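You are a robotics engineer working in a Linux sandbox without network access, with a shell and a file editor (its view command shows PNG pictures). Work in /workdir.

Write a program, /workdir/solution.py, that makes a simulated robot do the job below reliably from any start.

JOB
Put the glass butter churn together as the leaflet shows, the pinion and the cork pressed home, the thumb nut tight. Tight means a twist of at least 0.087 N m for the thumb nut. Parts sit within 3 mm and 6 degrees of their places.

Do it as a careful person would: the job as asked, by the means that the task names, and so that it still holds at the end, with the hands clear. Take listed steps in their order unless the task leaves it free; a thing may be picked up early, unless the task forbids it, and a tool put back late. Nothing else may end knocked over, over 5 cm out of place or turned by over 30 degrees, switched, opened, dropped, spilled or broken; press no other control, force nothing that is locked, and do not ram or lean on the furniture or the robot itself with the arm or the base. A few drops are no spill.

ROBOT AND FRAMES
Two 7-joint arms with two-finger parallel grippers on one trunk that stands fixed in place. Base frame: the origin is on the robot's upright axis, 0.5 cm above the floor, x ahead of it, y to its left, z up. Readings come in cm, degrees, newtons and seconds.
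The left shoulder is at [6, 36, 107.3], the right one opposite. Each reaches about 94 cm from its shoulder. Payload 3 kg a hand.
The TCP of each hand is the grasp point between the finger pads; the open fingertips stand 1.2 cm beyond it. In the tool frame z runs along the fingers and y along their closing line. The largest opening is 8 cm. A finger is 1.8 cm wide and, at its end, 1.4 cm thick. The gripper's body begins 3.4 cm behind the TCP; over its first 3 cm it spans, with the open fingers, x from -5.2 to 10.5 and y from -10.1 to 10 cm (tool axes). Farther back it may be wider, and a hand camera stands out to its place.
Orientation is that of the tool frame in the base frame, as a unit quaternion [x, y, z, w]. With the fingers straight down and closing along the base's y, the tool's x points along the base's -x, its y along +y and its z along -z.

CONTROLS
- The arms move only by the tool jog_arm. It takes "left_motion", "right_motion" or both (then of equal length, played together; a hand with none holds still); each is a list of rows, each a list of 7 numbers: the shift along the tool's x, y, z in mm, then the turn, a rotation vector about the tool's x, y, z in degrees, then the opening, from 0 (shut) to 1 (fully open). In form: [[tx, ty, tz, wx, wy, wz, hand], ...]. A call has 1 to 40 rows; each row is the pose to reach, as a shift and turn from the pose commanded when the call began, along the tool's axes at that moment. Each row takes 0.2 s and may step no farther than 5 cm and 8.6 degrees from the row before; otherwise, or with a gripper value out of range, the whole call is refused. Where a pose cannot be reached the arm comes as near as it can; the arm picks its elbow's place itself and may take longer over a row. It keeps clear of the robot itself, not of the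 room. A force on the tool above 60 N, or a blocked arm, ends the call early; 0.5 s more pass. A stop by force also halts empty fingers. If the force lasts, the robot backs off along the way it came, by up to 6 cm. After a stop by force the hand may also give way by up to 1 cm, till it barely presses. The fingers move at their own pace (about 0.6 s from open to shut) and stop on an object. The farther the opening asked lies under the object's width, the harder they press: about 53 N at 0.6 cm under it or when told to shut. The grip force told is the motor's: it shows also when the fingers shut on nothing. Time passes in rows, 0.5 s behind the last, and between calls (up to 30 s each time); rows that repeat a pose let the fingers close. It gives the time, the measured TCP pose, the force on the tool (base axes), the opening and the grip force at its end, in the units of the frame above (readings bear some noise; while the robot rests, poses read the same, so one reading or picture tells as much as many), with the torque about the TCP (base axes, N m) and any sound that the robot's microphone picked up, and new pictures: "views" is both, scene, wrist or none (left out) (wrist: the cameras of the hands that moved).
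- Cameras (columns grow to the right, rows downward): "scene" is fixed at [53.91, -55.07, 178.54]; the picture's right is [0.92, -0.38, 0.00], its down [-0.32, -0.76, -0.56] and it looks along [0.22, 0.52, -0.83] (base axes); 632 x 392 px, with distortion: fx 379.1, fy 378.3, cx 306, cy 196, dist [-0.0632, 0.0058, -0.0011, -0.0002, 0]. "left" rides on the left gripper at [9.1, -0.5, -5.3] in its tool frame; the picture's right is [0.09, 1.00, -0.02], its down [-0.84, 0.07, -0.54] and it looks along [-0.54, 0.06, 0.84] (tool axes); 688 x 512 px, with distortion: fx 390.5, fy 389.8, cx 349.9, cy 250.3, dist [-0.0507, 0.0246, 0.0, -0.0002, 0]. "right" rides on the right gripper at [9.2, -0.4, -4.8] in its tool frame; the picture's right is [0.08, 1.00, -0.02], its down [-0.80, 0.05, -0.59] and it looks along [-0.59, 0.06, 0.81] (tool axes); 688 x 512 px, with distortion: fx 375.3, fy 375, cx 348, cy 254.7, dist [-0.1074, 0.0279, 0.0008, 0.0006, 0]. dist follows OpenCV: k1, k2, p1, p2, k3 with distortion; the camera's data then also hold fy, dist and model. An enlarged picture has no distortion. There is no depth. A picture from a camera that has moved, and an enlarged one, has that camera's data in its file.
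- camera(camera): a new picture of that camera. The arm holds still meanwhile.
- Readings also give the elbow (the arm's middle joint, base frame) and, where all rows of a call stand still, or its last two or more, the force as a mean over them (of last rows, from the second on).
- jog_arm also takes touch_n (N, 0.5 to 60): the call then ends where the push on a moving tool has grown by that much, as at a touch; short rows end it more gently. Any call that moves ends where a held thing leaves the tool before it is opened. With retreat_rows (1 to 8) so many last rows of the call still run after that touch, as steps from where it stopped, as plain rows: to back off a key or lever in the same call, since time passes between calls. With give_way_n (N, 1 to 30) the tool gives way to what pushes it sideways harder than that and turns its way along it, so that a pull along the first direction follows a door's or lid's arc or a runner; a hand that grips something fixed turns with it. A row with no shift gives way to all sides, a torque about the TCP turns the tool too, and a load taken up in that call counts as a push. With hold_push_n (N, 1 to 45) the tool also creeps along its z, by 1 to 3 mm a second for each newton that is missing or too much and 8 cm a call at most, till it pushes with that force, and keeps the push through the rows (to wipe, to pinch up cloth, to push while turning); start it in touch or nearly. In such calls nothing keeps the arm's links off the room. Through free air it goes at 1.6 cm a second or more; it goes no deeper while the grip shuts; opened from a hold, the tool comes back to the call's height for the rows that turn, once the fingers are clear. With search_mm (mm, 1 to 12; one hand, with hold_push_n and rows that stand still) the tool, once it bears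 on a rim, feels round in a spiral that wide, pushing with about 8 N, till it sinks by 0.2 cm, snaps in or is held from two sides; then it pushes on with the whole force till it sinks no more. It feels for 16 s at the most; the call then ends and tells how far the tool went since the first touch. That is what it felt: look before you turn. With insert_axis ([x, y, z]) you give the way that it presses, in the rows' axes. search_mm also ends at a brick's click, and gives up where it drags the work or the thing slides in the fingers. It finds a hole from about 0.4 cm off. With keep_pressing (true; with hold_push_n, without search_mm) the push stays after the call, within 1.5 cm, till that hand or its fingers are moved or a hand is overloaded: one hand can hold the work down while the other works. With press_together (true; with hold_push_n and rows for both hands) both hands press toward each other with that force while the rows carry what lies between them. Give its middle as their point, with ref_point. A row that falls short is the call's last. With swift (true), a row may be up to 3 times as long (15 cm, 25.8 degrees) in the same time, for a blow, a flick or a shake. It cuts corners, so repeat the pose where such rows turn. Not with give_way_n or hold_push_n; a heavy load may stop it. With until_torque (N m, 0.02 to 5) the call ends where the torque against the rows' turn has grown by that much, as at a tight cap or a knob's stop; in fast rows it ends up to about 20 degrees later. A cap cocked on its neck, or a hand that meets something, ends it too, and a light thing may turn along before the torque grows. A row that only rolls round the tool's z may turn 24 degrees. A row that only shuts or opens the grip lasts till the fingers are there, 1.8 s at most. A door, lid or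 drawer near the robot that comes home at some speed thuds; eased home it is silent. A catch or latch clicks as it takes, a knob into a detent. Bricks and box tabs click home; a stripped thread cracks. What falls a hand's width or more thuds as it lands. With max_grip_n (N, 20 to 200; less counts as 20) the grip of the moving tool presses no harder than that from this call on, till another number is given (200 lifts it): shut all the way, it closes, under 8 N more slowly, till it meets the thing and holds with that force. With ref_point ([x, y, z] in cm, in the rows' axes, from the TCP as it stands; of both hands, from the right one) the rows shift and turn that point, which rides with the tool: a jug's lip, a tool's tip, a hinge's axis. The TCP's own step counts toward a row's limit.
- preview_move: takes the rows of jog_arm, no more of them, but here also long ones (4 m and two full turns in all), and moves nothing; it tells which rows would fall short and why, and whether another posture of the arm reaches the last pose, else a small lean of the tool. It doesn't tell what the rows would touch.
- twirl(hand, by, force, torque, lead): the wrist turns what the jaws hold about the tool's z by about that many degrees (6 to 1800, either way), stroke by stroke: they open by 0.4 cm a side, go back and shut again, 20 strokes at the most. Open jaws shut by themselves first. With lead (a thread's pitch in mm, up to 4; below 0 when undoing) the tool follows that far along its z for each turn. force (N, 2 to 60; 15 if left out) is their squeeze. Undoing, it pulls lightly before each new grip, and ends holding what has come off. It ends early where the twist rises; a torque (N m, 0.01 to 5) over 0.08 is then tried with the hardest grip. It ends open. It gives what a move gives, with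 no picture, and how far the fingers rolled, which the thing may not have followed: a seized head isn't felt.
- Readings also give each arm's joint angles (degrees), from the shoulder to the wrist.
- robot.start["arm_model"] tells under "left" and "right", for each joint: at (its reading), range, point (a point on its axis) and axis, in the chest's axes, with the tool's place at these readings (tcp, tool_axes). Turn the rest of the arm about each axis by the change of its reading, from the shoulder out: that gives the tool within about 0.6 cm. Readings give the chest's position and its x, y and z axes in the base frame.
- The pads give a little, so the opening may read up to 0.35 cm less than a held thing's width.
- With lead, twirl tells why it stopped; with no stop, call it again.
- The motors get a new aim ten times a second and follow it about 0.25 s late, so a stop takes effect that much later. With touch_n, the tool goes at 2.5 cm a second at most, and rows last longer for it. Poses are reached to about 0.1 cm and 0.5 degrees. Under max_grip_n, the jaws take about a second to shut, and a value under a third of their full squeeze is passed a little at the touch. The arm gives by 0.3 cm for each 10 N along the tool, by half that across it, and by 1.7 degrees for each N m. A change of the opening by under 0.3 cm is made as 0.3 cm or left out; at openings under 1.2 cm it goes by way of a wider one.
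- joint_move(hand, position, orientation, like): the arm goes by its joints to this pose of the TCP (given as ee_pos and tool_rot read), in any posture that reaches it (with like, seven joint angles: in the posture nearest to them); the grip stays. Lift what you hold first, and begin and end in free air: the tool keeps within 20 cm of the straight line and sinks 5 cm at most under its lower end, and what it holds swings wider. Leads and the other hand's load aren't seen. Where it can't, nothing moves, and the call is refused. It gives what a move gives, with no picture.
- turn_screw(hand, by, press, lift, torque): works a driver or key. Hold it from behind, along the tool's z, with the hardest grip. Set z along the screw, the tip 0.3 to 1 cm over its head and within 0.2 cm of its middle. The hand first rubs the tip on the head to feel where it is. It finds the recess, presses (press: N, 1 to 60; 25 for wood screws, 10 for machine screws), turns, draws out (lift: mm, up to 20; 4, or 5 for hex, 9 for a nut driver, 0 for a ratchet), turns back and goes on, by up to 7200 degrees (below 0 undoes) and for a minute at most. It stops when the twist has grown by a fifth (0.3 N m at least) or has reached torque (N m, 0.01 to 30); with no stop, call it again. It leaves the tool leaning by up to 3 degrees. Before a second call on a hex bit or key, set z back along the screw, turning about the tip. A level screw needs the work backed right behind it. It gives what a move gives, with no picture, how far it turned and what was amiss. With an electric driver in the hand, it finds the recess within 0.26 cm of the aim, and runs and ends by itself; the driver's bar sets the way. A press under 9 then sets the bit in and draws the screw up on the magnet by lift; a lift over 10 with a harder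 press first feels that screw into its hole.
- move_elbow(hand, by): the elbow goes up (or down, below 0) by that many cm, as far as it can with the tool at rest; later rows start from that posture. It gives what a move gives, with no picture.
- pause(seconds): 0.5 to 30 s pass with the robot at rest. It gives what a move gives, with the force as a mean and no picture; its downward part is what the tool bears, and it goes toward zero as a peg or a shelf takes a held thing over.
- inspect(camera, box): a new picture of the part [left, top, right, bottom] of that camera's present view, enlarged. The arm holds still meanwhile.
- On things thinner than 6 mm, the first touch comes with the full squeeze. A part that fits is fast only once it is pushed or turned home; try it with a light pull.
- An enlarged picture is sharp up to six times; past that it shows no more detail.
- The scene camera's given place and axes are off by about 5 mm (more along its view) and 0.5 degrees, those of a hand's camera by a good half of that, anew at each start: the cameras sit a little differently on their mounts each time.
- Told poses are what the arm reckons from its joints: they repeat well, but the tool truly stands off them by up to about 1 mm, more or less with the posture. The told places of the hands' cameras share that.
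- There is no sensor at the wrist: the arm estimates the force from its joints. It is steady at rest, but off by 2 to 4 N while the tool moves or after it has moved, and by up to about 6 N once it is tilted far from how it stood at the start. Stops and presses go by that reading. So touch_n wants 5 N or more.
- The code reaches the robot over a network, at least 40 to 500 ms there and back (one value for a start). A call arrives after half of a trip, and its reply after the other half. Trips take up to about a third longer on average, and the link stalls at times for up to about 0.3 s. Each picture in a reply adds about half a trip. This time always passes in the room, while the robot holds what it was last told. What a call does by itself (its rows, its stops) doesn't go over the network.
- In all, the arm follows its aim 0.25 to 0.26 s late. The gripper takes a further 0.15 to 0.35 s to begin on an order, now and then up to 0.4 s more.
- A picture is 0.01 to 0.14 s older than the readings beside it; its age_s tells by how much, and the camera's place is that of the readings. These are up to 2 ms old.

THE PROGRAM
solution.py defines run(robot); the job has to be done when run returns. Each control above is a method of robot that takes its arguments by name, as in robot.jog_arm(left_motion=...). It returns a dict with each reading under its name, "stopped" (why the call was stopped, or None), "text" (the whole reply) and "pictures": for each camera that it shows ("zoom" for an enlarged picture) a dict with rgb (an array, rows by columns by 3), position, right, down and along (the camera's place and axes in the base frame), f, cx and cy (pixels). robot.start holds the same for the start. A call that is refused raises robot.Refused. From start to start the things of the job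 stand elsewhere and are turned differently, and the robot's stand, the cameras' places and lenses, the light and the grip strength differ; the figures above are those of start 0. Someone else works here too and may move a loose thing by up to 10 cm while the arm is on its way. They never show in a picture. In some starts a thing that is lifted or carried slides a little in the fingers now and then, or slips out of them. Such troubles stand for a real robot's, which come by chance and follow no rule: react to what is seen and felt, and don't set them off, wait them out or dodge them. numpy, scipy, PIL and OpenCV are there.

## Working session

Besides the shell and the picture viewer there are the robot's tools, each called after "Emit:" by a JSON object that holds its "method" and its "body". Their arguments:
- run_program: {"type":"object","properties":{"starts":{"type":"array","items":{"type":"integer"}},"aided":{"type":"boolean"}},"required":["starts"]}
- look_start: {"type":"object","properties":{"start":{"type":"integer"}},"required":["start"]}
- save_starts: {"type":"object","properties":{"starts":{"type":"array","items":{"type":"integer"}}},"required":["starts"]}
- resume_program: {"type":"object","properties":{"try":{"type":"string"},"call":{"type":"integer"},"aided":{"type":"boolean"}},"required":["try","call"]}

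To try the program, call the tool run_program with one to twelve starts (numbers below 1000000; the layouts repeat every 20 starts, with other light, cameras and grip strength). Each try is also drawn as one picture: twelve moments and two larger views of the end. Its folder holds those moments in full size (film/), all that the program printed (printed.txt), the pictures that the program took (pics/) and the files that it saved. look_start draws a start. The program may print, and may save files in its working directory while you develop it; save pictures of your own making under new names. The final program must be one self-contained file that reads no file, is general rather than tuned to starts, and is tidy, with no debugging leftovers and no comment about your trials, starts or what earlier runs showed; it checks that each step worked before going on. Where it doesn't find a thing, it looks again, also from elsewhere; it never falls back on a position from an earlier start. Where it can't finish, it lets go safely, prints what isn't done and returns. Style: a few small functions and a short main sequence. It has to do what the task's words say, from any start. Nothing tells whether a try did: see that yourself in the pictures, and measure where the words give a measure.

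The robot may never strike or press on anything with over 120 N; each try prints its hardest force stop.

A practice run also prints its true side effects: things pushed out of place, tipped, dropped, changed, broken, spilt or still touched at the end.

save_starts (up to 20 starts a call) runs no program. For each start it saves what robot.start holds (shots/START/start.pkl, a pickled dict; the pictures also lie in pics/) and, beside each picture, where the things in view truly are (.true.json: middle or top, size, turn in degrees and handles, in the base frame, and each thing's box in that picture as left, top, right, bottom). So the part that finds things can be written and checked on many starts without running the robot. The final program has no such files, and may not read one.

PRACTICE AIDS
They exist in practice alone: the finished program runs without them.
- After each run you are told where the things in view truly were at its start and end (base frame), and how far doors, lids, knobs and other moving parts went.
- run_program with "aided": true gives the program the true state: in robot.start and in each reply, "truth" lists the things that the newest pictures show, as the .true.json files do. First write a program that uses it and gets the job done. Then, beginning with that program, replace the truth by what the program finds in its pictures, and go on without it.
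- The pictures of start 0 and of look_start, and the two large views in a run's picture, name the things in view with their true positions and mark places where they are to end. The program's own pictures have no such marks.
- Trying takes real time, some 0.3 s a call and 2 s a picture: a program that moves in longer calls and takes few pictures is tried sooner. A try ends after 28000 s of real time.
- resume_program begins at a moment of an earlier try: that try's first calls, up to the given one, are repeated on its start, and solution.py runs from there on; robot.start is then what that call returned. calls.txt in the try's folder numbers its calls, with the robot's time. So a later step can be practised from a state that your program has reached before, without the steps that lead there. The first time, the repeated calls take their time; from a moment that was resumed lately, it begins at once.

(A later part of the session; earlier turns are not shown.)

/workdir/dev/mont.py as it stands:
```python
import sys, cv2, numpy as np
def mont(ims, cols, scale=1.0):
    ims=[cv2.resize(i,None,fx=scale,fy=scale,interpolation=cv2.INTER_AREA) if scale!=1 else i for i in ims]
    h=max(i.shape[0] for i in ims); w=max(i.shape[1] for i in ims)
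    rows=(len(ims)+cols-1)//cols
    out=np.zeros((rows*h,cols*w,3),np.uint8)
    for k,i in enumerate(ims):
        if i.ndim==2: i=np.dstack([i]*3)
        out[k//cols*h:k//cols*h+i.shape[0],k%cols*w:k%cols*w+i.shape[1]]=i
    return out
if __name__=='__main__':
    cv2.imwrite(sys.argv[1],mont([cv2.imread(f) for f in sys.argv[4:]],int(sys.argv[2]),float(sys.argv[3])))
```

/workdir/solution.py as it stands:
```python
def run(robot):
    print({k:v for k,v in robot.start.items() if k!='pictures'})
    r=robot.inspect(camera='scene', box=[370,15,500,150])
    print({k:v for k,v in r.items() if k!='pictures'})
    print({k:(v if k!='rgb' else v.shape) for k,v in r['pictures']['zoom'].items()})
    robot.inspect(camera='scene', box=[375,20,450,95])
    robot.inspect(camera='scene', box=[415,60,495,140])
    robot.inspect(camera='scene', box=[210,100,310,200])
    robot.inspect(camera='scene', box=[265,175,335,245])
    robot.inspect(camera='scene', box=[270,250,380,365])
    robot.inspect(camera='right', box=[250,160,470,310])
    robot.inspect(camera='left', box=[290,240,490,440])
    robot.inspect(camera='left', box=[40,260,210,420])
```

View /tmp/a.png

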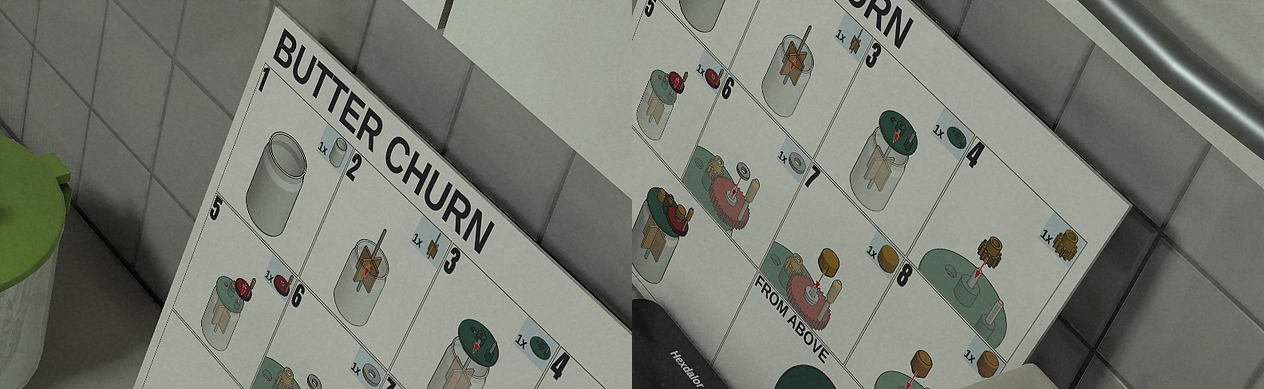

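View /tmp/b.png

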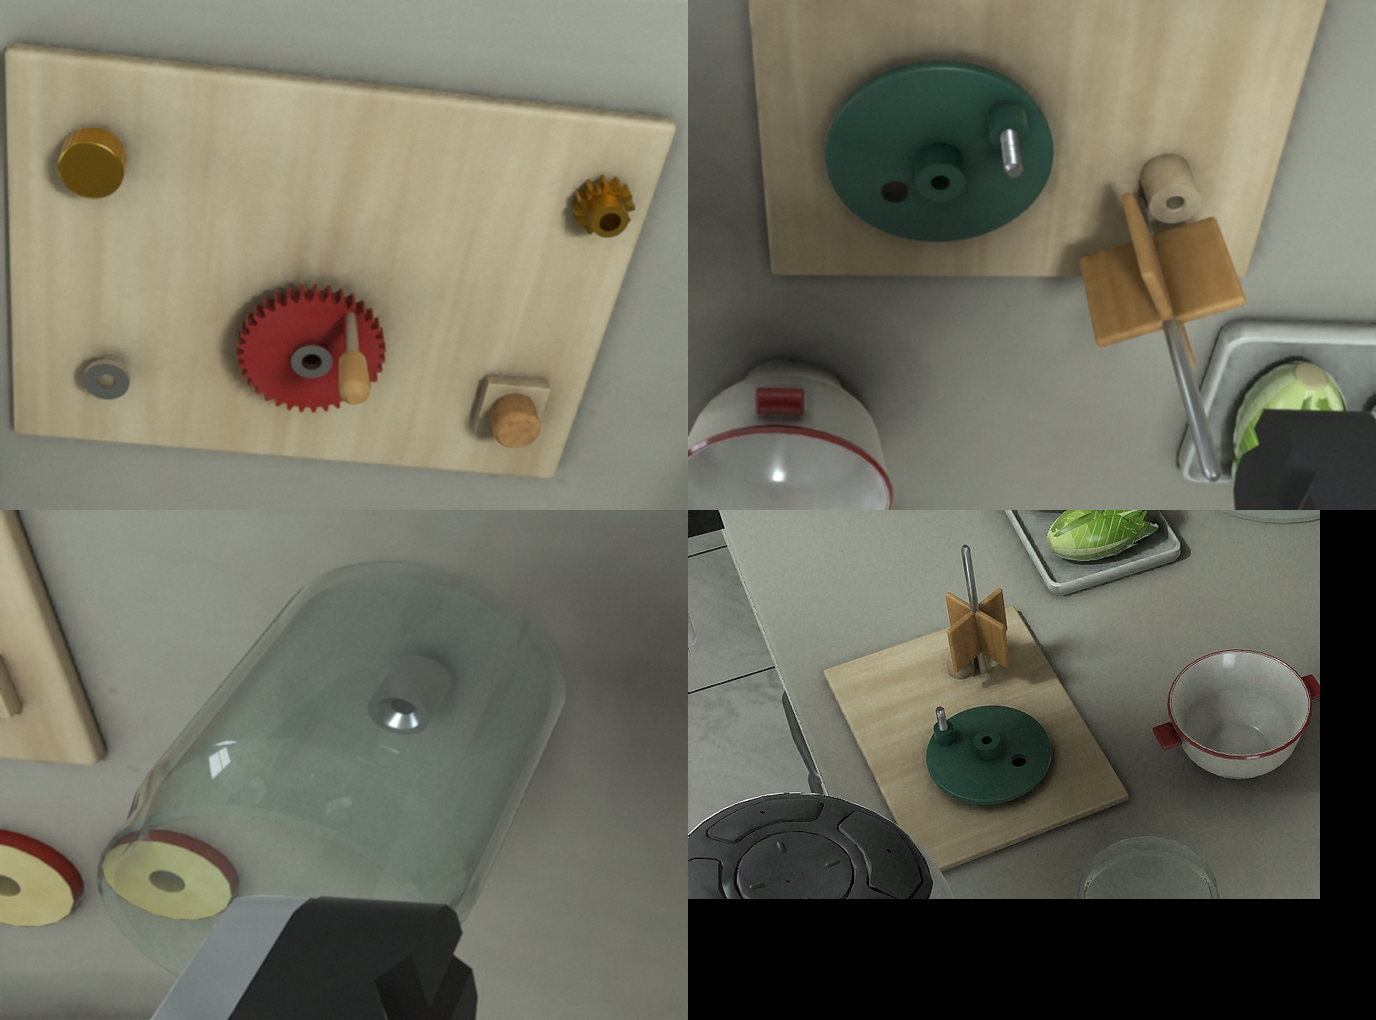

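```bash
cd /workdir; python3 dev/mont.py /tmp/a.png 3 0.9 shots/{1,2,3,4,5,6,7,8,9}/pics/000_scene.png; python3 dev/mont.py /tmp/b.png 3 0.9 shots/{10,11,12,13,14,15,16,17,18,19}/pics/000_scene.png
python3 - <<'EOF'
import json,pickle
for s in range(20):
    T={}
    for c in ['scene','left','right']:
        for t in json.load(open(f'shots/{s}/pics/000_{c}.true.json'))['things']: T[t['name']]=t
    st=pickle.load(open(f'shots/{s}/start.pkl','rb'))
    print(s,st['left_ee_pos'],st['right_ee_pos'],st['pictures']['scene']['position'], [p['rgb'].shape for p in st['pictures'].values()])
    print('   ',' | '.join(f"{n.split()[-1] if 'board' not in n else n[6:]} {t['centre'][0]},{t['centre'][1]} {t['size'][0]}x{t['size'][2]}"+(f" tilt{t['tilt']}" if t['tilt'] else '') for n,t in T.items()), T['butter churn jar']['foot_top_z'])
EOF
```

```text
0 [49.83, 18.7, 113.93] [53.2, -29.76, 116.79] [ 53.91 -55.07 178.54] [(392, 632, 3), (512, 688, 3), (512, 688, 3)]
    jar 74.2,-1.8 10.5x11.6 | paddle 72.4,32.0 6.5x14.4 | lid 69.7,22.2 10.3x5.1 | wheel 72.2,-27.2 5.7x5.7 | washer 74.5,-35.5 1.9x0.3 | bung 75.5,-18.4 2.0x2.0 | pinion 65.4,-16.7 1.8x1.6 | nut 64.6,-35.7 2.3x1.5 | lid board 69.3,26.1 24.3x3.0 | gear board 70.5,-27.1 24.3x1.8 [83.2, 94.8]
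1 [47.77, 8.53, 127.62] [42.05, -33.39, 133.18] [ 56.98 -84.94 177.45] [(392, 632, 3), (512, 688, 3), (512, 688, 3)]
    jar 72.4,-10.7 11.9x14.0 | paddle 74.7,30.7 7.4x17.5 | lid 69.2,15.9 11.7x6.2 | wheel 70.7,-38.3 6.5x6.9 | washer 72.6,-47.9 2.1x0.3 | bung 75.2,-28.7 2.2x2.4 | pinion 65.3,-30.1 2.0x1.9 | nut 63.2,-48.0 2.7x1.8 | lid board 70.4,23.6 27.6x3.7 [96.5, 110.5]
2 [53.34, 20.65, 132.13] [44.06, -20.26, 133.42] [ 73.37 -66.28 198.3 ] [(392, 632, 3), (512, 688, 3), (512, 688, 3)]
    jar 70.9,-4.0 13.2x14.8 | paddle 77.5,30.5 8.2x18.4 | lid 71.7,17.0 13.0x6.5 | wheel 72.1,-28.7 7.2x7.3 | washer 76.2,-38.7 2.4x0.3 | bung 75.0,-17.2 2.5x2.5 | pinion 63.4,-16.2 2.3x2.0 | nut 66.1,-36.0 3.0x1.9 | lid board 72.5,24.6 30.7x3.9 [95.8, 110.6]
3 [56.86, 30.12, 117.95] [62.63, -18.34, 113.63] [ 73.15  66.31 183.43] [(392, 632, 3), (512, 688, 3), (512, 688, 3)]
    jar 75.6,15.9 10.1x13.0 | paddle 83.0,39.8 6.2x16.2 | lid 75.5,28.1 9.9x5.7 | wheel 78.5,-13.4 5.5x6.4 | washer 83.0,-20.4 1.8x0.3 | bung 79.0,-4.4 1.9x2.2 | pinion 72.5,-7.6 1.7x1.8 | nut 72.1,-21.7 2.3x1.7 | gear board 76.9,-13.9 23.4x2.0 | lid board 79.1,34.3 23.4x3.4 | ring 93.0,-8.6 6.0x0.7 [83.3, 96.3]
4 [53.99, 20.1, 116.39] [60.13, -33.85, 115.58] [ 56.65  73.09 167.37] [(392, 632, 3), (512, 688, 3), (512, 688, 3)]
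    jar 73.7,1.4 10.6x13.0 | paddle 72.2,28.7 6.6x16.3 | lid 68.4,17.1 10.4x5.7 | wheel 73.2,-22.8 5.8x6.4 | washer 75.3,-31.2 1.9x0.3 | bung 76.7,-13.9 2.0x2.2 | pinion 66.3,-12.2 1.8x1.8 | nut 67.5,-28.6 2.4x1.7 | gear board 71.5,-22.7 24.6x2.0 | lid board 70.5,24.6 24.6x3.4 | ring 90.0,-26.0 6.1x0.7 tilt180 [84.5, 97.6]
5 [62.16, 27.02, 126.54] [58.9, -17.88, 126.26] [ 77.29 -70.02 179.1 ] [(392, 632, 3), (512, 688, 3), (512, 688, 3)]
    jar 70.0,9.9 12.9x14.2 | paddle 69.8,50.1 8.0x17.7 | lid 65.9,32.8 12.7x6.2 | wheel 69.5,-19.2 7.1x7.0 | washer 73.6,-29.0 2.3x0.3 | bung 72.4,-7.9 2.5x2.4 | pinion 60.7,-9.3 2.2x2.0 | nut 64.7,-28.3 2.9x1.9 | gear board 67.4,-19.3 30.1x2.2 | lid board 67.5,40.0 30.1x3.7 | bowl 89.2,31.3 16.5x7.1 | ring 89.7,-19.8 6.7x0.7 [96.1, 110.4]
6 [52.51, 30.96, 115.69] [51.37, -23.04, 120.46] [ 69.15 -57.34 179.55] [(392, 632, 3), (512, 688, 3), (512, 688, 3)]
    jar 74.3,11.4 10.8x11.8 | paddle 72.3,38.0 6.7x14.7 | lid 67.7,27.0 10.6x5.2 | wheel 73.4,-14.7 5.9x5.8 | washer 78.4,-22.0 2.0x0.3 | bung 73.8,-5.0 2.0x2.0 | pinion 65.6,-7.0 1.9x1.6 | nut 67.6,-24.3 2.4x1.5 | lid board 68.8,31.1 25.1x3.1 | gear board 71.7,-15.2 25.1x1.8 | bowl 88.8,26.0 16.5x7.3 [87.3, 99.1]
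7 [58.15, 14.67, 119.45] [51.62, -23.33, 125.45] [ 53.12 -56.37 182.41] [(392, 632, 3), (512, 688, 3), (512, 688, 3)]
    jar 72.3,1.1 10.9x13.1 | paddle 71.8,36.4 6.8x16.4 | lid 66.6,23.2 10.7x5.8 | wheel 69.5,-22.4 5.9x6.5 | washer 72.5,-30.9 2.0x0.3 | bung 72.4,-13.0 2.1x2.2 | pinion 61.8,-13.0 1.9x1.8 | nut 62.5,-32.5 2.4x1.7 | lid board 69.4,29.5 25.3x3.4 | gear board 67.7,-22.4 25.3x2.0 | bowl 89.5,19.3 17.0x6.8 [86.8, 99.9]
8 [60.16, 22.75, 126.11] [57.05, -30.03, 120.34] [ 59.32 -64.06 181.66] [(392, 632, 3), (512, 688, 3), (512, 688, 3)]
    jar 75.7,-1.8 12.7x12.6 | paddle 69.6,40.9 7.9x15.7 | lid 65.0,23.2 12.5x5.5 | wheel 71.6,-24.2 6.9x6.2 | washer 74.3,-34.3 2.3x0.3 | bung 75.8,-13.6 2.4x2.1 | pinion 65.1,-16.3 2.2x1.7 | nut 64.6,-30.4 2.8x1.7 | gear board 69.6,-24.1 29.5x1.9 | lid board 68.6,30.8 29.5x3.3 | ring 86.9,-13.0 6.2x0.7 | bowl 91.6,20.7 18.3x7.4 [91.6, 104.2]
9 [48.81, 25.52, 118.09] [63.69, -20.22, 116.33] [ 57.16  75.85 170.22] [(392, 632, 3), (512, 688, 3), (512, 688, 3)]
    jar 68.0,8.9 10.1x13.0 | paddle 69.1,41.1 6.3x16.1 | lid 68.0,27.9 9.9x5.7 | wheel 74.0,-14.1 5.5x6.4 | washer 77.2,-21.8 1.8x0.3 | bung 76.2,-5.3 1.9x2.2 | pinion 68.5,-5.7 1.7x1.8 | nut 67.8,-24.5 2.3x1.7 | gear board 72.4,-14.3 23.5x2.0 | lid board 68.0,34.5 23.5x3.4 | ring 87.3,-5.4 5.6x0.7 tilt180 [83.9, 96.8]
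10 [53.17, 15.1, 121.35] [59.91, -27.39, 119.48] [ 65.43  66.76 172.59] [(392, 632, 3), (512, 688, 3), (512, 688, 3)]
    jar 73.8,-3.5 11.0x13.4 | paddle 79.6,23.2 6.8x16.7 | lid 73.5,14.3 10.8x5.9 | wheel 73.5,-27.8 6.0x6.6 | washer 78.0,-36.3 2.0x0.3 tilt7 | bung 77.3,-18.4 2.1x2.3 | pinion 68.5,-17.9 1.9x1.9 | nut 67.6,-34.5 2.5x1.8 | gear board 72.8,-28.1 25.7x2.1 | lid board 74.6,18.1 25.7x3.5 [85.1, 98.5]
11 [57.33, 24.05, 132.34] [46.73, -12.92, 131.95] [ 48.06 -83.87 207.14] [(392, 632, 3), (512, 688, 3), (512, 688, 3)]
    jar 68.3,12.2 11.7x14.1 | paddle 70.9,49.5 7.2x17.6 | lid 65.2,40.3 11.5x6.2 | wheel 74.1,-16.8 6.4x6.9 | washer 78.4,-25.4 2.1x0.3 | bung 75.8,-6.5 2.2x2.4 | pinion 67.5,-8.7 2.0x2.0 | nut 70.3,-25.9 2.6x1.8 | lid board 68.7,43.4 27.2x3.7 | gear board 72.2,-17.1 27.2x2.2 [96.5, 110.6]
12 [53.58, 17.0, 124.45] [50.93, -21.12, 128.49] [ 43.5  -75.66 167.39] [(392, 632, 3), (512, 688, 3), (512, 688, 3)]
    jar 66.1,1.3 11.7x12.9 | paddle 69.2,36.4 7.2x16.1 | lid 64.9,20.4 11.5x5.7 | wheel 70.9,-26.6 6.4x6.3 | washer 75.5,-35.3 2.1x0.3 | bung 74.9,-16.1 2.2x2.2 | pinion 66.9,-15.8 2.0x1.8 | nut 65.8,-37.5 2.6x1.7 | lid board 68.3,27.0 27.2x3.4 | gear board 70.2,-26.3 27.2x2.0 [94.0, 106.9]
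13 [58.87, 7.86, 121.72] [42.7, -30.2, 117.5] [ 66.06 -83.36 169.57] [(392, 632, 3), (512, 688, 3), (512, 688, 3)]
    jar 80.8,-9.3 10.9x11.9 | paddle 79.3,23.3 6.8x14.8 | lid 75.7,11.6 10.7x5.2 | wheel 77.5,-35.2 5.9x5.8 | washer 79.3,-44.0 2.0x0.3 | bung 81.5,-26.3 2.1x2.0 | pinion 73.1,-28.4 1.9x1.6 | nut 71.8,-42.8 2.4x1.6 | lid board 77.7,18.6 25.4x3.1 [85.1, 97.0]
14 [59.52, 26.75, 114.51] [52.61, -20.58, 120.65] [ 54.52 -62.8  174.48] [(392, 632, 3), (512, 688, 3), (512, 688, 3)]
    jar 62.2,7.8 10.8x12.0 | paddle 68.1,40.0 6.7x15.0 | lid 66.2,23.5 10.6x5.3 | wheel 63.2,-19.4 5.9x5.9 | washer 65.3,-28.0 2.0x0.3 | bung 67.0,-10.4 2.1x2.0 | pinion 56.5,-9.7 1.9x1.7 | nut 56.2,-29.3 2.4x1.6 | lid board 67.6,31.2 25.2x3.1 | gear board 61.5,-19.2 25.2x1.8 | bowl 86.9,21.0 15.7x6.4 [84.8, 96.8]
15 [52.06, 30.54, 135.2] [49.69, -15.8, 128.4] [ 59.04 -63.33 169.06] [(392, 632, 3), (512, 688, 3), (512, 688, 3)]
    jar 67.2,14.2 12.9x14.2 | paddle 67.3,54.7 8.0x17.7 | lid 66.2,39.7 12.6x6.2 | wheel 74.3,-12.3 7.0x7.0 | washer 78.1,-22.3 2.3x0.3 | bung 77.2,-1.1 2.4x2.4 | pinion 67.8,-2.8 2.2x2.0 | nut 68.2,-19.7 2.9x1.9 | gear board 72.2,-12.5 29.9x2.2 [95.5, 109.7]
16 [52.51, 9.49, 123.84] [51.8, -40.24, 127.87] [ 69.41  46.25 197.72] [(392, 632, 3), (512, 688, 3), (512, 688, 3)]
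    jar 67.9,-10.8 11.3x14.1 | paddle 73.3,20.7 7.0x17.6 | lid 65.8,8.5 11.1x6.2 | wheel 68.8,-34.2 6.2x6.9 | washer 73.1,-42.5 2.0x0.3 | bung 70.4,-24.2 2.1x2.4 | pinion 62.1,-25.6 2.0x2.0 | nut 64.0,-45.4 2.5x1.8 | lid board 70.0,13.9 26.3x3.7 | gear board 67.0,-34.5 26.3x2.2 [94.8, 108.9]
17 [50.71, 12.79, 130.09] [50.42, -22.68, 128.37] [ 55.88  75.48 183.07] [(392, 632, 3), (512, 688, 3), (512, 688, 3)]
    jar 65.4,3.4 11.3x14.3 | paddle 72.6,30.9 7.0x17.8 | lid 67.1,18.2 11.1x6.3 | wheel 64.8,-24.0 6.2x7.0 | washer 67.0,-33.1 2.1x0.3 | bung 68.7,-14.6 2.2x2.4 | pinion 57.9,-14.0 2.0x2.0 | nut 58.7,-32.3 2.5x1.9 | gear board 62.9,-23.9 26.4x2.2 | lid board 70.0,23.7 26.4x3.7 [93.4, 107.7]
18 [58.12, 36.41, 116.22] [62.45, -26.11, 112.07] [ 65.93  80.27 173.08] [(392, 632, 3), (512, 688, 3), (512, 688, 3)]
    jar 70.9,13.2 10.2x12.2 | paddle 63.6,42.6 6.4x15.2 | lid 63.5,31.9 10.1x5.4 | wheel 69.5,-15.0 5.6x6.0 | washer 71.2,-23.2 1.9x0.3 | bung 73.3,-6.6 1.9x2.1 | pinion 63.4,-8.0 1.8x1.7 | nut 62.1,-21.2 2.3x1.6 | gear board 67.8,-14.8 23.8x1.9 | lid board 63.4,34.7 23.8x3.2 | ring 83.6,-0.4 5.2x0.6 tilt180 | bowl 83.4,30.5 16.3x7.1 | heart 79.6,58.3 10.0x4.3 tilt15 [83.7, 95.9]
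19 [60.5, 22.03, 129.84] [57.79, -35.74, 124.94] [ 72.75 -61.14 188.17] [(392, 632, 3), (512, 688, 3), (512, 688, 3)]
    jar 70.1,-0.8 12.3x13.4 | paddle 75.5,37.7 7.6x16.6 | lid 71.3,20.2 12.1x5.9 | wheel 76.0,-28.1 6.7x6.6 | washer 79.3,-37.6 2.2x0.3 | bung 79.4,-17.5 2.3x2.3 | pinion 69.3,-16.4 2.1x1.8 | nut 68.4,-35.5 2.8x1.7 | gear board 74.0,-28.1 28.6x2.1 | lid board 73.7,28.2 28.6x3.5 [91.7, 105.0]
```

View /tmp/a.png

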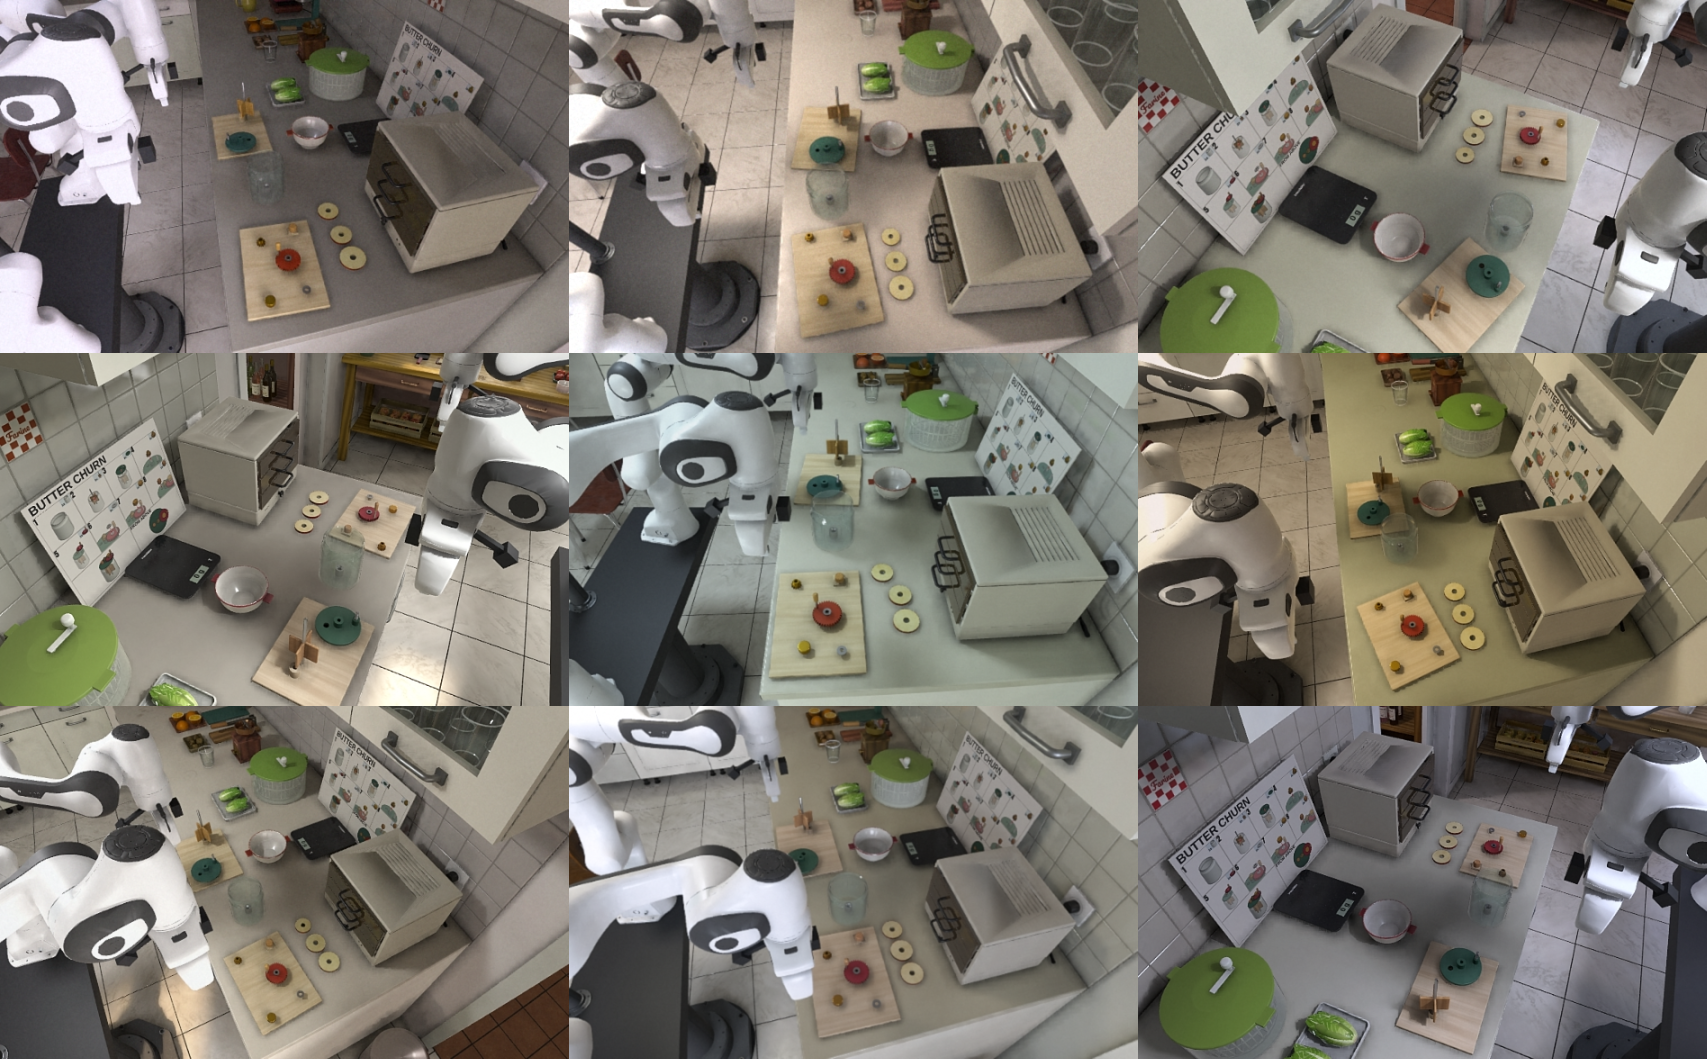

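View /tmp/b.png

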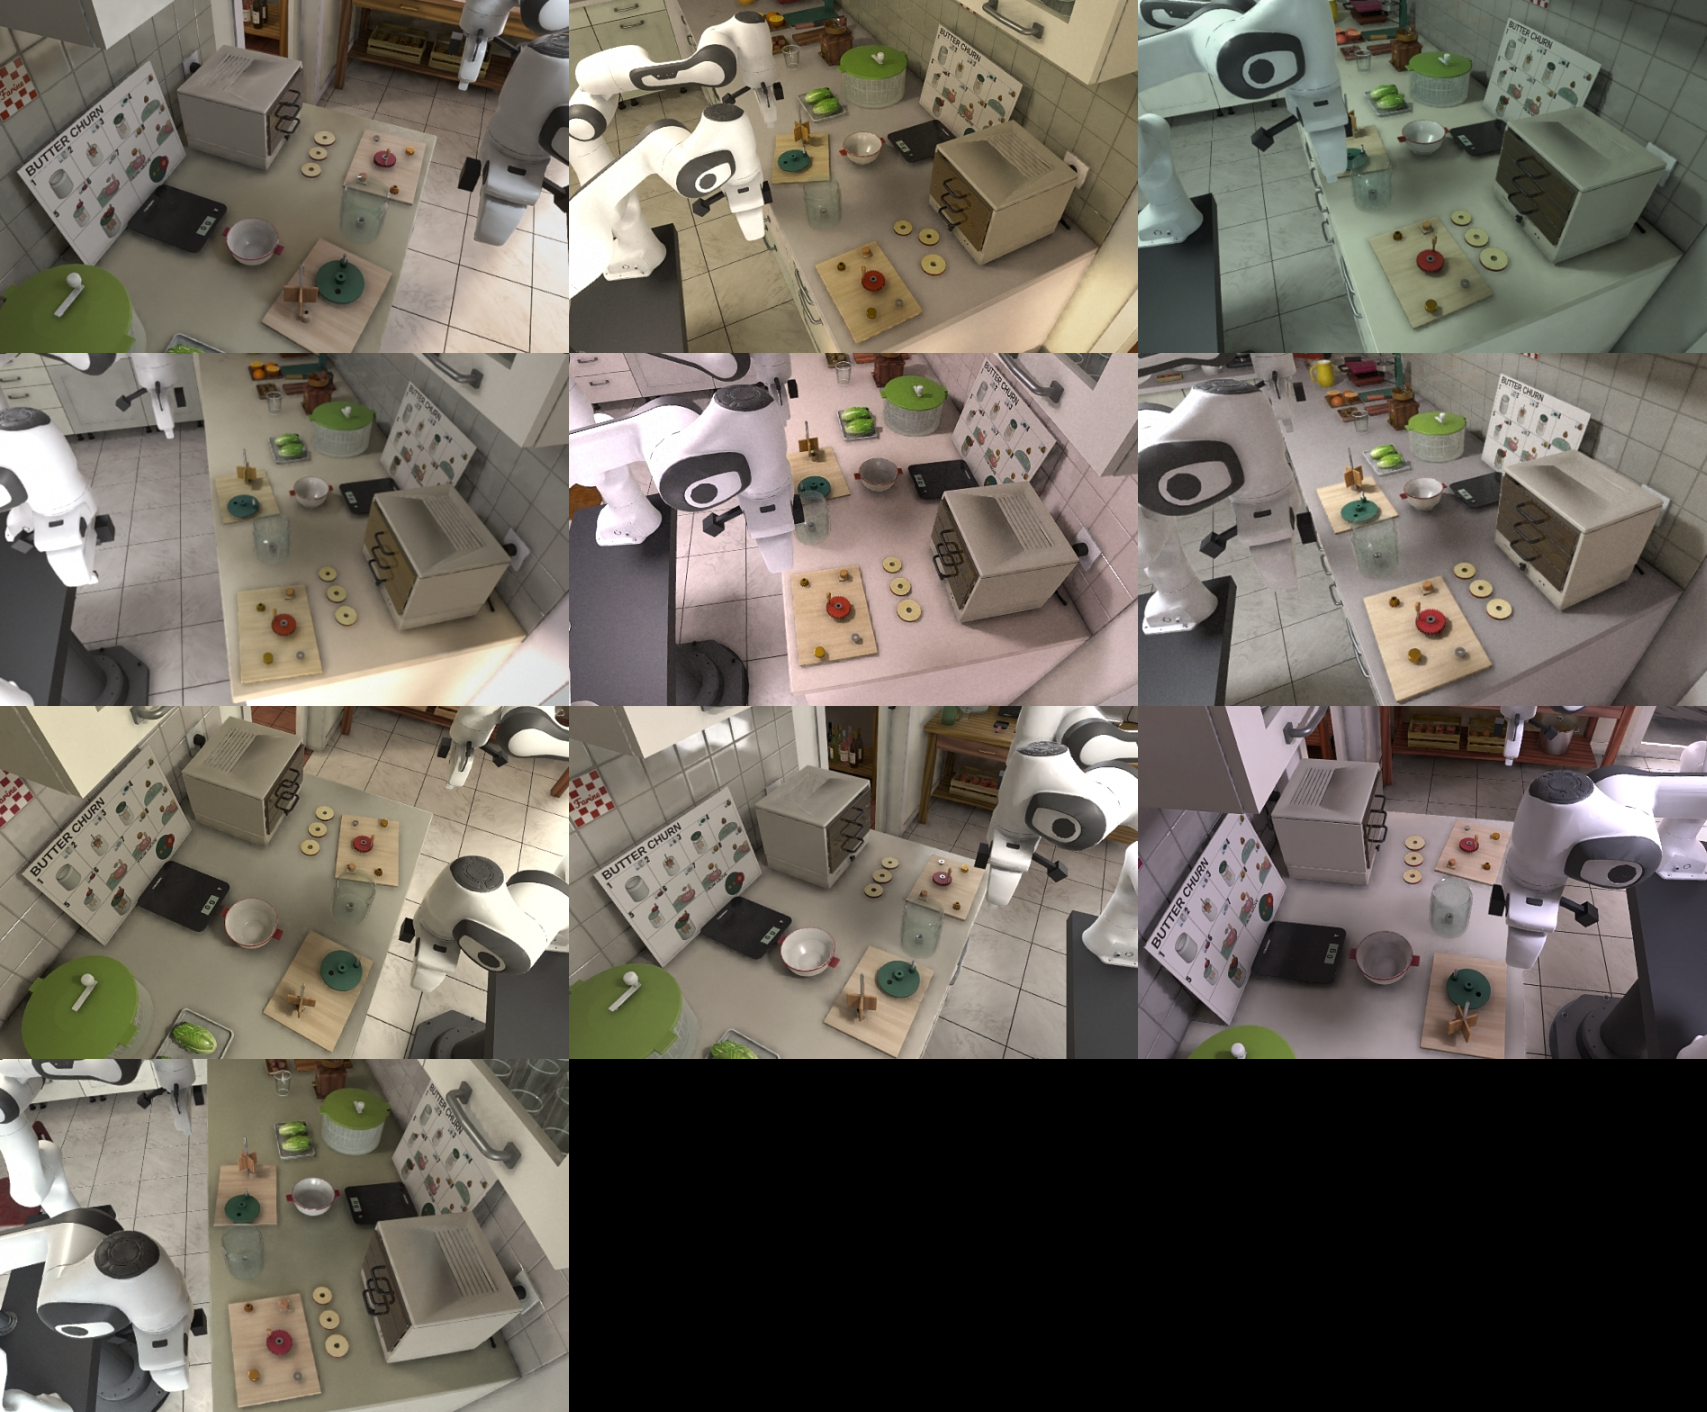

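```bash
cd /workdir; cat > dev/base.py <<'EOF'
import numpy as np, cv2, pickle
from scipy.spatial.transform import Rotation as Rot
DOWN = np.diag([-1.0, 1.0, -1.0])
def down(yaw=0.0, pitch=0.0):
    return Rot.from_euler('z', yaw, degrees=True).as_matrix() @ Rot.from_euler('y', -pitch, degrees=True).as_matrix() @ DOWN
class Arm:
    def __init__(s, robot, side):
        s.robot, s.side = robot, side
        s.take(robot.start); s.opening = 1.0
    def take(s, r):
        s.r = r
        k = s.side
        if k+'_ee_pos' in r:
            s.p = np.array(r[k+'_ee_pos'], float); s.R = Rot.from_quat(r[k+'_tool_rot']).as_matrix()
            s.f = np.array(r[k+'_wrist_force']); s.gap = r[k+'_finger_gap']
        return r
    def rows(s, p, R=None, step=4.0, turn=8.0):
        R = s.R if R is None else R
        d = s.R.T @ (np.array(p) - s.p) * 10
        w = Rot.from_matrix(s.R.T @ R).as_rotvec(degrees=True)
        n = int(max(1, np.ceil(np.linalg.norm(d)/10/step), np.ceil(np.linalg.norm(w)/turn)))
        return [[*(d*i/n), *(w*i/n), s.opening] for i in range(1, n+1)]
    def jog(s, rows, **kw):
        return s.take(s.robot.jog_arm(**{s.side+'_motion': [[float(v) for v in r] for r in rows]}, **kw))
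    def go(s, p, R=None, step=4.0, **kw):
        r = s.jog(s.rows(p, R, step)[:40], **kw)
        print('go', s.side, np.round(p,2), '->', s.p, 'rot err', None if R is None else np.round(Rot.from_matrix(s.R.T@R).as_rotvec(degrees=True),2), s.f, r['stopped'], r[s.side+'_joint angles'])
        return r
def truth(r):
    return {t['name']: t for t in r['truth']}
EOF
cat dev/base.py > solution.py; cat >> solution.py <<'EOF'
def proj(pic, P):
    d=np.array(P)-pic['position']
    x,y=d@pic['right']/(d@pic['along']), d@pic['down']/(d@pic['along'])
    k=pic.get('dist',[0]*5); r2=x*x+y*y; g=1+k[0]*r2+k[1]*r2*r2
    return np.array([pic['cx']+pic['f']*x*g, pic['cy']+pic['f']*y*g]), d@pic['along']
def zoom(robot, side, pic, P, half):
    (u,v),z=proj(pic,P); h=half*pic['f']/z
    box=[u-h*1.34,v-h,u+h*1.34,v+h]
    try:
        r=robot.inspect(camera=side, box=[int(b) for b in box]); print(r['text'])
    except robot.Refused as e: print(e, box)
def run(robot):
    T=truth(robot.start)
    for b in ([10,80,120,200],[90,70,215,190],[40,160,150,280],[100,130,215,240]):
        robot.inspect(camera='scene', box=b)
    L,R=Arm(robot,'left'),Arm(robot,'right')
    def look(A,P,dist,yaw,pitch,half):
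        pic=robot.start['pictures'][A.side]
        c=DOWN.T@(pic['position']-np.array(robot.start[A.side+'_ee_pos']))
        Rm=down(yaw,pitch)
        ray=np.array([-0.2,0,1.0]); ray/=np.linalg.norm(ray)
        p=np.array(P)-Rm@(c+ray*dist)
        r=A.go(p,Rm,views='wrist')
        print(r['text'])
        return r['pictures'][A.side]
    c=lambda n:np.array(T[n]['centre'])
    pic=look(R,c('crank wheel'),27,0,0,3)
    for n,h in (('crank wheel',4),('steel washer',2),('cork bung',2),('brass pinion',2),('thumb nut',2)): zoom(robot,'right',pic,c(n),h)
    pic=look(R,c('crank wheel'),27,0,70,3)
    for n,h in (('crank wheel',5),('steel washer',2),('cork bung',2),('brass pinion',2),('thumb nut',2)): zoom(robot,'right',pic,c(n),h)
    pic=look(L,c('churn lid'),27,0,0,3)
    zoom(robot,'left',pic,c('churn lid'),6)
    zoom(robot,'left',pic,c('churn paddle'),6)
    pic=look(L,c('butter churn jar'),27,0,0,3)
    zoom(robot,'left',pic,c('butter churn jar'),8)
    pic=look(L,c('churn lid'),27,0,70,3)
    zoom(robot,'left',pic,c('churn lid'),5)
    zoom(robot,'left',pic,c('churn paddle'),9)
    zoom(robot,'left',pic,c('churn paddle')+[0,0,7],2)
    zoom(robot,'left',pic,c('churn paddle')-[0,0,6],3)
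    pic=look(L,c('butter churn jar'),27,-15,75,3)
    zoom(robot,'left',pic,c('butter churn jar'),9)
EOF
```

```text
(no output)
```

Emit:
{"method": "run_program", "body": {"starts": [4], "aided": true}}

```text
start 4: the program ran to its end; ended at 18 s after 28 calls; force stops 0; side effects: none; picture: runs/003_start4/film.png
truly, at the start (base frame, cm): butter churn jar middle [73.7, 1.4, 91.0], turned -18.0 degrees; churn paddle middle [72.2, 28.7, 93.7], turned 87.0 degrees; churn lid middle [68.4, 17.1, 88.4], turned -150.0 degrees; crank wheel middle [73.2, -22.8, 89.7], turned 145.0 degrees; steel washer middle [75.3, -31.2, 86.7], turned -5.0 degrees; cork bung middle [76.7, -13.9, 86.8], turned 43.0 degrees; brass pinion middle [66.3, -12.2, 86.4], turned 133.0 degrees; thumb nut middle [67.5, -28.6, 86.4], turned -39.0 degrees; churn gear board middle [71.5, -22.7, 85.5], turned -95.0 degrees; churn lid board middle [70.5, 24.6, 86.2], turned -93.0 degrees; apple ring middle [90.0, -26.0, 84.9], turned 0.0 degrees
truly, at the end (base frame, cm): butter churn jar middle [73.7, 1.4, 91.0], turned -18.0 degrees; churn paddle middle [72.2, 28.7, 93.7], turned 87.0 degrees; churn lid middle [68.4, 17.1, 88.4], turned -150.0 degrees; crank wheel middle [73.2, -22.8, 89.7], turned 145.0 degrees; steel washer middle [75.3, -31.2, 86.7], turned -5.0 degrees; cork bung middle [76.7, -13.9, 86.8], turned 43.0 degrees; brass pinion middle [66.3, -12.2, 86.4], turned 133.0 degrees; thumb nut middle [67.5, -28.6, 86.4], turned -39.0 degrees; churn gear board middle [71.5, -22.7, 85.5], turned -95.0 degrees; churn lid board middle [70.5, 24.6, 86.2], turned -93.0 degrees; apple ring middle [89.6, -19.0, 84.9], turned 0.0 degrees; apple ring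 middle [90.0, -26.0, 84.9], turned 0.0 degrees; apple ring middle [89.1, -11.9, 84.8], turned 0.0 degrees; breakfast bowl middle [91.8, 19.1, 87.8], turned 0.0 degrees
truly, parts that move: fruit dryer top tray slides from 0 (shut) to 161 (open) mm: 0 at the start, 0 to 0 on the way, 0 at the end; fruit dryer heat dial turns from 0 (shut) to 210 (open) degrees: 0 at the start, 0 to 0 on the way, 0 at the end; kitchen scale tare button slides from 0 (shut) to 2 (open) mm: -0 at the start, -0 to -0 on the way, -0 at the end
91109404), np.float64(220.32186499379165)]
go left [49.66 17.03 99.52] -> [49.6  17.06 99.51] rot err [-0.19  0.05  0.13] [-2.7  3.7 -1.2] None [102.2, -52.0, -77.8, 161.9, -142.8, 72.0, 118.8]
time: 16.1
left_ee_pos: [49.6, 17.06, 99.51]
left_tool_rot: [0.0, 0.819, -0.002, 0.574]
left_wrist_force: [-2.7, 3.7, -1.2]
left_wrist_torque: [-0.27, -0.08, -0.36]
left_finger_gap: 8.01
left_grip_force: 0.1
left_joint angles: [102.2, -52.0, -77.8, 161.9, -142.8, 72.0, 118.8]
left_elbow: [18.9, 57.59, 128.09]
right_ee_pos: [54.22, -22.41, 100.02]
right_tool_rot: [0.001, 0.819, 0.001, 0.574]
right_wrist_force: [-0.4, -2.4, -1.5]
right_wrist_torque: [0.14, -0.19, 0.17]
right_finger_gap: 8.01
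right_grip_force: 0.1
right_joint angles: [122.9, 85.5, -83.9, 149.0, 153.4, 28.4, -66.5]
right_elbow: [-4.2, -5.0, 108.88]
left joints allow a turn about the tool's z of: [360.0, -30.0]
chest position: [0.0, 0.02, 107.3]
chest axes: [[1.0, 0.0, 0.0], [0.0, 1.0, -0.0001], [0.0, 0.0001, 1.0]]
-32 is not a number from 0 to 512 [np.float64(219.2701031142787), np.float64(-32.88485928345246), np.float64(444.2358718492141), np.float64(135.00004275754412)]
1.93 times; it has an f, cx and cy of its own
9.67 times; it has an f, cx and cy of its own
-6 is not a number from 0 to 512 [np.float64(438.569323493264), np.float64(-6.391802093000322), np.float64(556.7602141861328), np.float64(81.81035514048382)]
go left [ 54.71   6.42 100.44] -> [ 54.74   6.44 100.4 ] rot err [ 0.07 -0.24  0.05] [-2.9  1.9 -0.9] None [123.3, -58.4, -90.7, 146.6, -156.0, 66.2, 112.4]
time: 17.7
left_ee_pos: [54.74, 6.44, 100.4]
left_tool_rot: [0.103, 0.788, -0.079, 0.602]
left_wrist_force: [-2.9, 1.9, -0.9]
left_wrist_torque: [-0.16, -0.16, -0.02]
left_finger_gap: 8.01
left_grip_force: 0.0
left_joint angles: [123.3, -58.4, -90.7, 146.6, -156.0, 66.2, 112.4]
left_elbow: [27.71, 54.0, 123.79]
right_ee_pos: [54.21, -22.5, 100.01]
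right_tool_rot: [0.002, 0.819, 0.001, 0.574]
right_wrist_force: [-1.2, -2.0, -1.6]
right_wrist_torque: [0.21, -0.22, 0.08]
right_finger_gap: 8.01
right_grip_force: 0.0
right_joint angles: [122.9, 85.4, -83.9, 149.0, 153.4, 28.4, -66.5]
right_elbow: [-4.2, -5.0, 108.88]
left joints allow a turn about the tool's z of: [360.0, -20.0]
chest position: [0.0, 0.01, 107.3]
chest axes: [[1.0, -0.0001, 0.0], [0.0001, 1.0, 0.0], [0.0, 0.0, 1.0]]
-99 is not a number from 0 to 512 [np.float64(126.45176561043539), np.float64(-99.10859287128588), np.float64(532.0042974290935), np.float64(203.5425502769664)]
```

```bash
cd /workdir; ls runs/003_start4/pics/*.png | xargs -n1 basename | tr '\n' ' '; grep -v "^left_\|^right_\|^chest\|^time" runs/003_start4/printed.txt | cut -c1-220; python3 dev/mont.py /tmp/a.png 2 1 runs/003_start4/pics/00{1,2,3,4}_zoom.png
```

```text
000_left.png 000_right.png 000_scene.png 001_zoom.png 002_zoom.png 003_zoom.png 004_zoom.png 005_right.png 006_zoom.png 007_zoom.png 008_zoom.png 009_right.png 011_zoom.png 012_zoom.png 013_zoom.png 014_left.png 015_left.png 016_left.png 018_zoom.png 019_zoom.png 020_left.png go right [ 76.47 -22.46 111.17] -> [ 76.4  -22.45 111.22] rot err [-0.11 -0.11  0.  ] [ 0.  -1.3  0.1] None [8.9, 32.0, 3.0, 66.9, -1.7, 81.2, 11.7]
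right joints allow a turn about the tool's z of: [110.0, -230.0]
3.88 times; it has an f, cx and cy of its own
8.52 times; it has an f, cx and cy of its own
9.42 times; it has an f, cx and cy of its own
-20 is not a number from 0 to 512 [np.float64(455.8615938731846), np.float64(-20.075277037783554), np.float64(539.2887413312276), np.float64(42.183788229412684)]
-23 is not a number from 0 to 512 [np.float64(211.03929041287864), np.float64(-23.69005485172483), np.float64(295.84300518969434), np.float64(39.596299459331654)]
go right [ 54.15 -22.46 100.12] -> [ 54.23 -22.55 100.07] rot err [-0.04  0.3  -0.25] [-0.6 -1.7  0.1] None [122.8, 85.6, -83.9, 149.1, 153.7, 28.5, -66.7]
right joints allow a turn about the tool's z of: [210.0, -150.0]
3.06 times; it has an f, cx and cy of its own
7.23 times; it has an f, cx and cy of its own
8.43 times; it has an f, cx and cy of its own
-5 is not a number from 0 to 512 [np.float64(498.19542323458245), np.float64(-5.467732706471587), np.float64(612.9602055397188), np.float64(80.17762722273469)]
-26 is not a number from 0 to 512 [np.float64(168.4077814789606), np.float64(-26.390084793479303), np.float64(282.0716358465261), np.float64(58.433687122614316)]
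go left [ 72.43  17.03 109.82] -> [ 72.44  17.01 109.9 ] rot err [ 0.   -0.11  0.  ] [-0.6 -0.3  0.1] None [11.3, 25.8, 6.0, 78.8, -2.7, 75.7, 17.4]
left joints allow a turn about the tool's z of: [240.0, -110.0]
-50 is not a number from 0 to 512 [np.float64(195.05786584405928), np.float64(-50.4577677161371), np.float64(465.1021883479716), np.float64(151.0678460927527)]
689 is not a number from 0 to 688 [np.float64(398.1755649458121), np.float64(19.552291429800363), np.float64(689.7563125096658), np.float64(237.14986423864636)]
go left [ 77.73   1.33 112.42] -> [ 76.14   5.98 111.59] rot err [-0.11  0.11  0.11] [-0.7 -1.2 -1.6] None [21.2, 54.4, 6.4, 28.1, -5.2, 97.5, 24.3]
left hand out of reach, approached as far as the arm can: row 4 (row 4: the arm is stretched; short by 1.6 cm and 0.0 degrees)
left joints allow a turn about the tool's z of: [230.0, -90.0]
-46 is not a number from 0 to 512 [np.float64(77.46939346492624), np.float64(-46.30854727946789), np.float64(434.75414591109404), np.float64(220.32186499379165)]
go left [49.66 17.03 99.52] -> [49.6  17.06 99.51] rot err [-0.19  0.05  0.13] [-2.7  3.7 -1.2] None [102.2, -52.0, -77.8, 161.9, -142.8, 72.0, 118.8]
left joints allow a turn about the tool's z of: [360.0, -30.0]
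-32 is not a number from 0 to 512 [np.float64(219.2701031142787), np.float64(-32.88485928345246), np.float64(444.2358718492141), np.float64(135.00004275754412)]
1.93 times; it has an f, cx and cy of its own
9.67 times; it has an f, cx and cy of its own
-6 is not a number from 0 to 512 [np.float64(438.569323493264), np.float64(-6.391802093000322), np.float64(556.7602141861328), np.float64(81.81035514048382)]
go left [ 54.71   6.42 100.44] -> [ 54.74   6.44 100.4 ] rot err [ 0.07 -0.24  0.05] [-2.9  1.9 -0.9] None [123.3, -58.4, -90.7, 146.6, -156.0, 66.2, 112.4]
left joints allow a turn about the tool's z of: [360.0, -20.0]
-99 is not a number from 0 to 512 [np.float64(126.45176561043539), np.float64(-99.10859287128588), np.float64(532.0042974290935), np.float64(203.5425502769664)]
```

View /tmp/a.png

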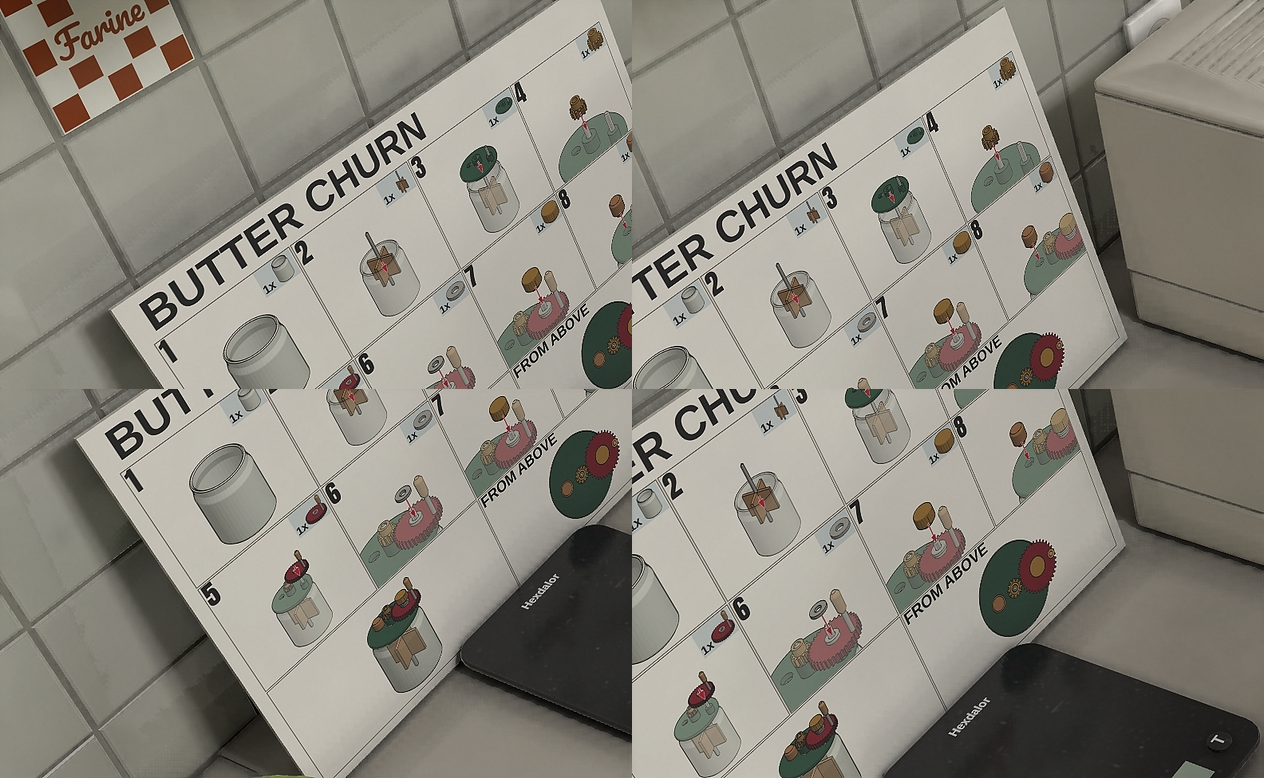

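```bash
cd /workdir/runs/003_start4/pics; python3 ../../../dev/mont.py /tmp/a.png 3 0.8 00{6,7,8}_zoom.png 01{1,2,3}_zoom.png; python3 ../../../dev/mont.py /tmp/b.png 3 0.8 009_right.png 015_left.png 016_left.png 018_zoom.png 019_zoom.png 020_left.png
```

```text
(no output)
```

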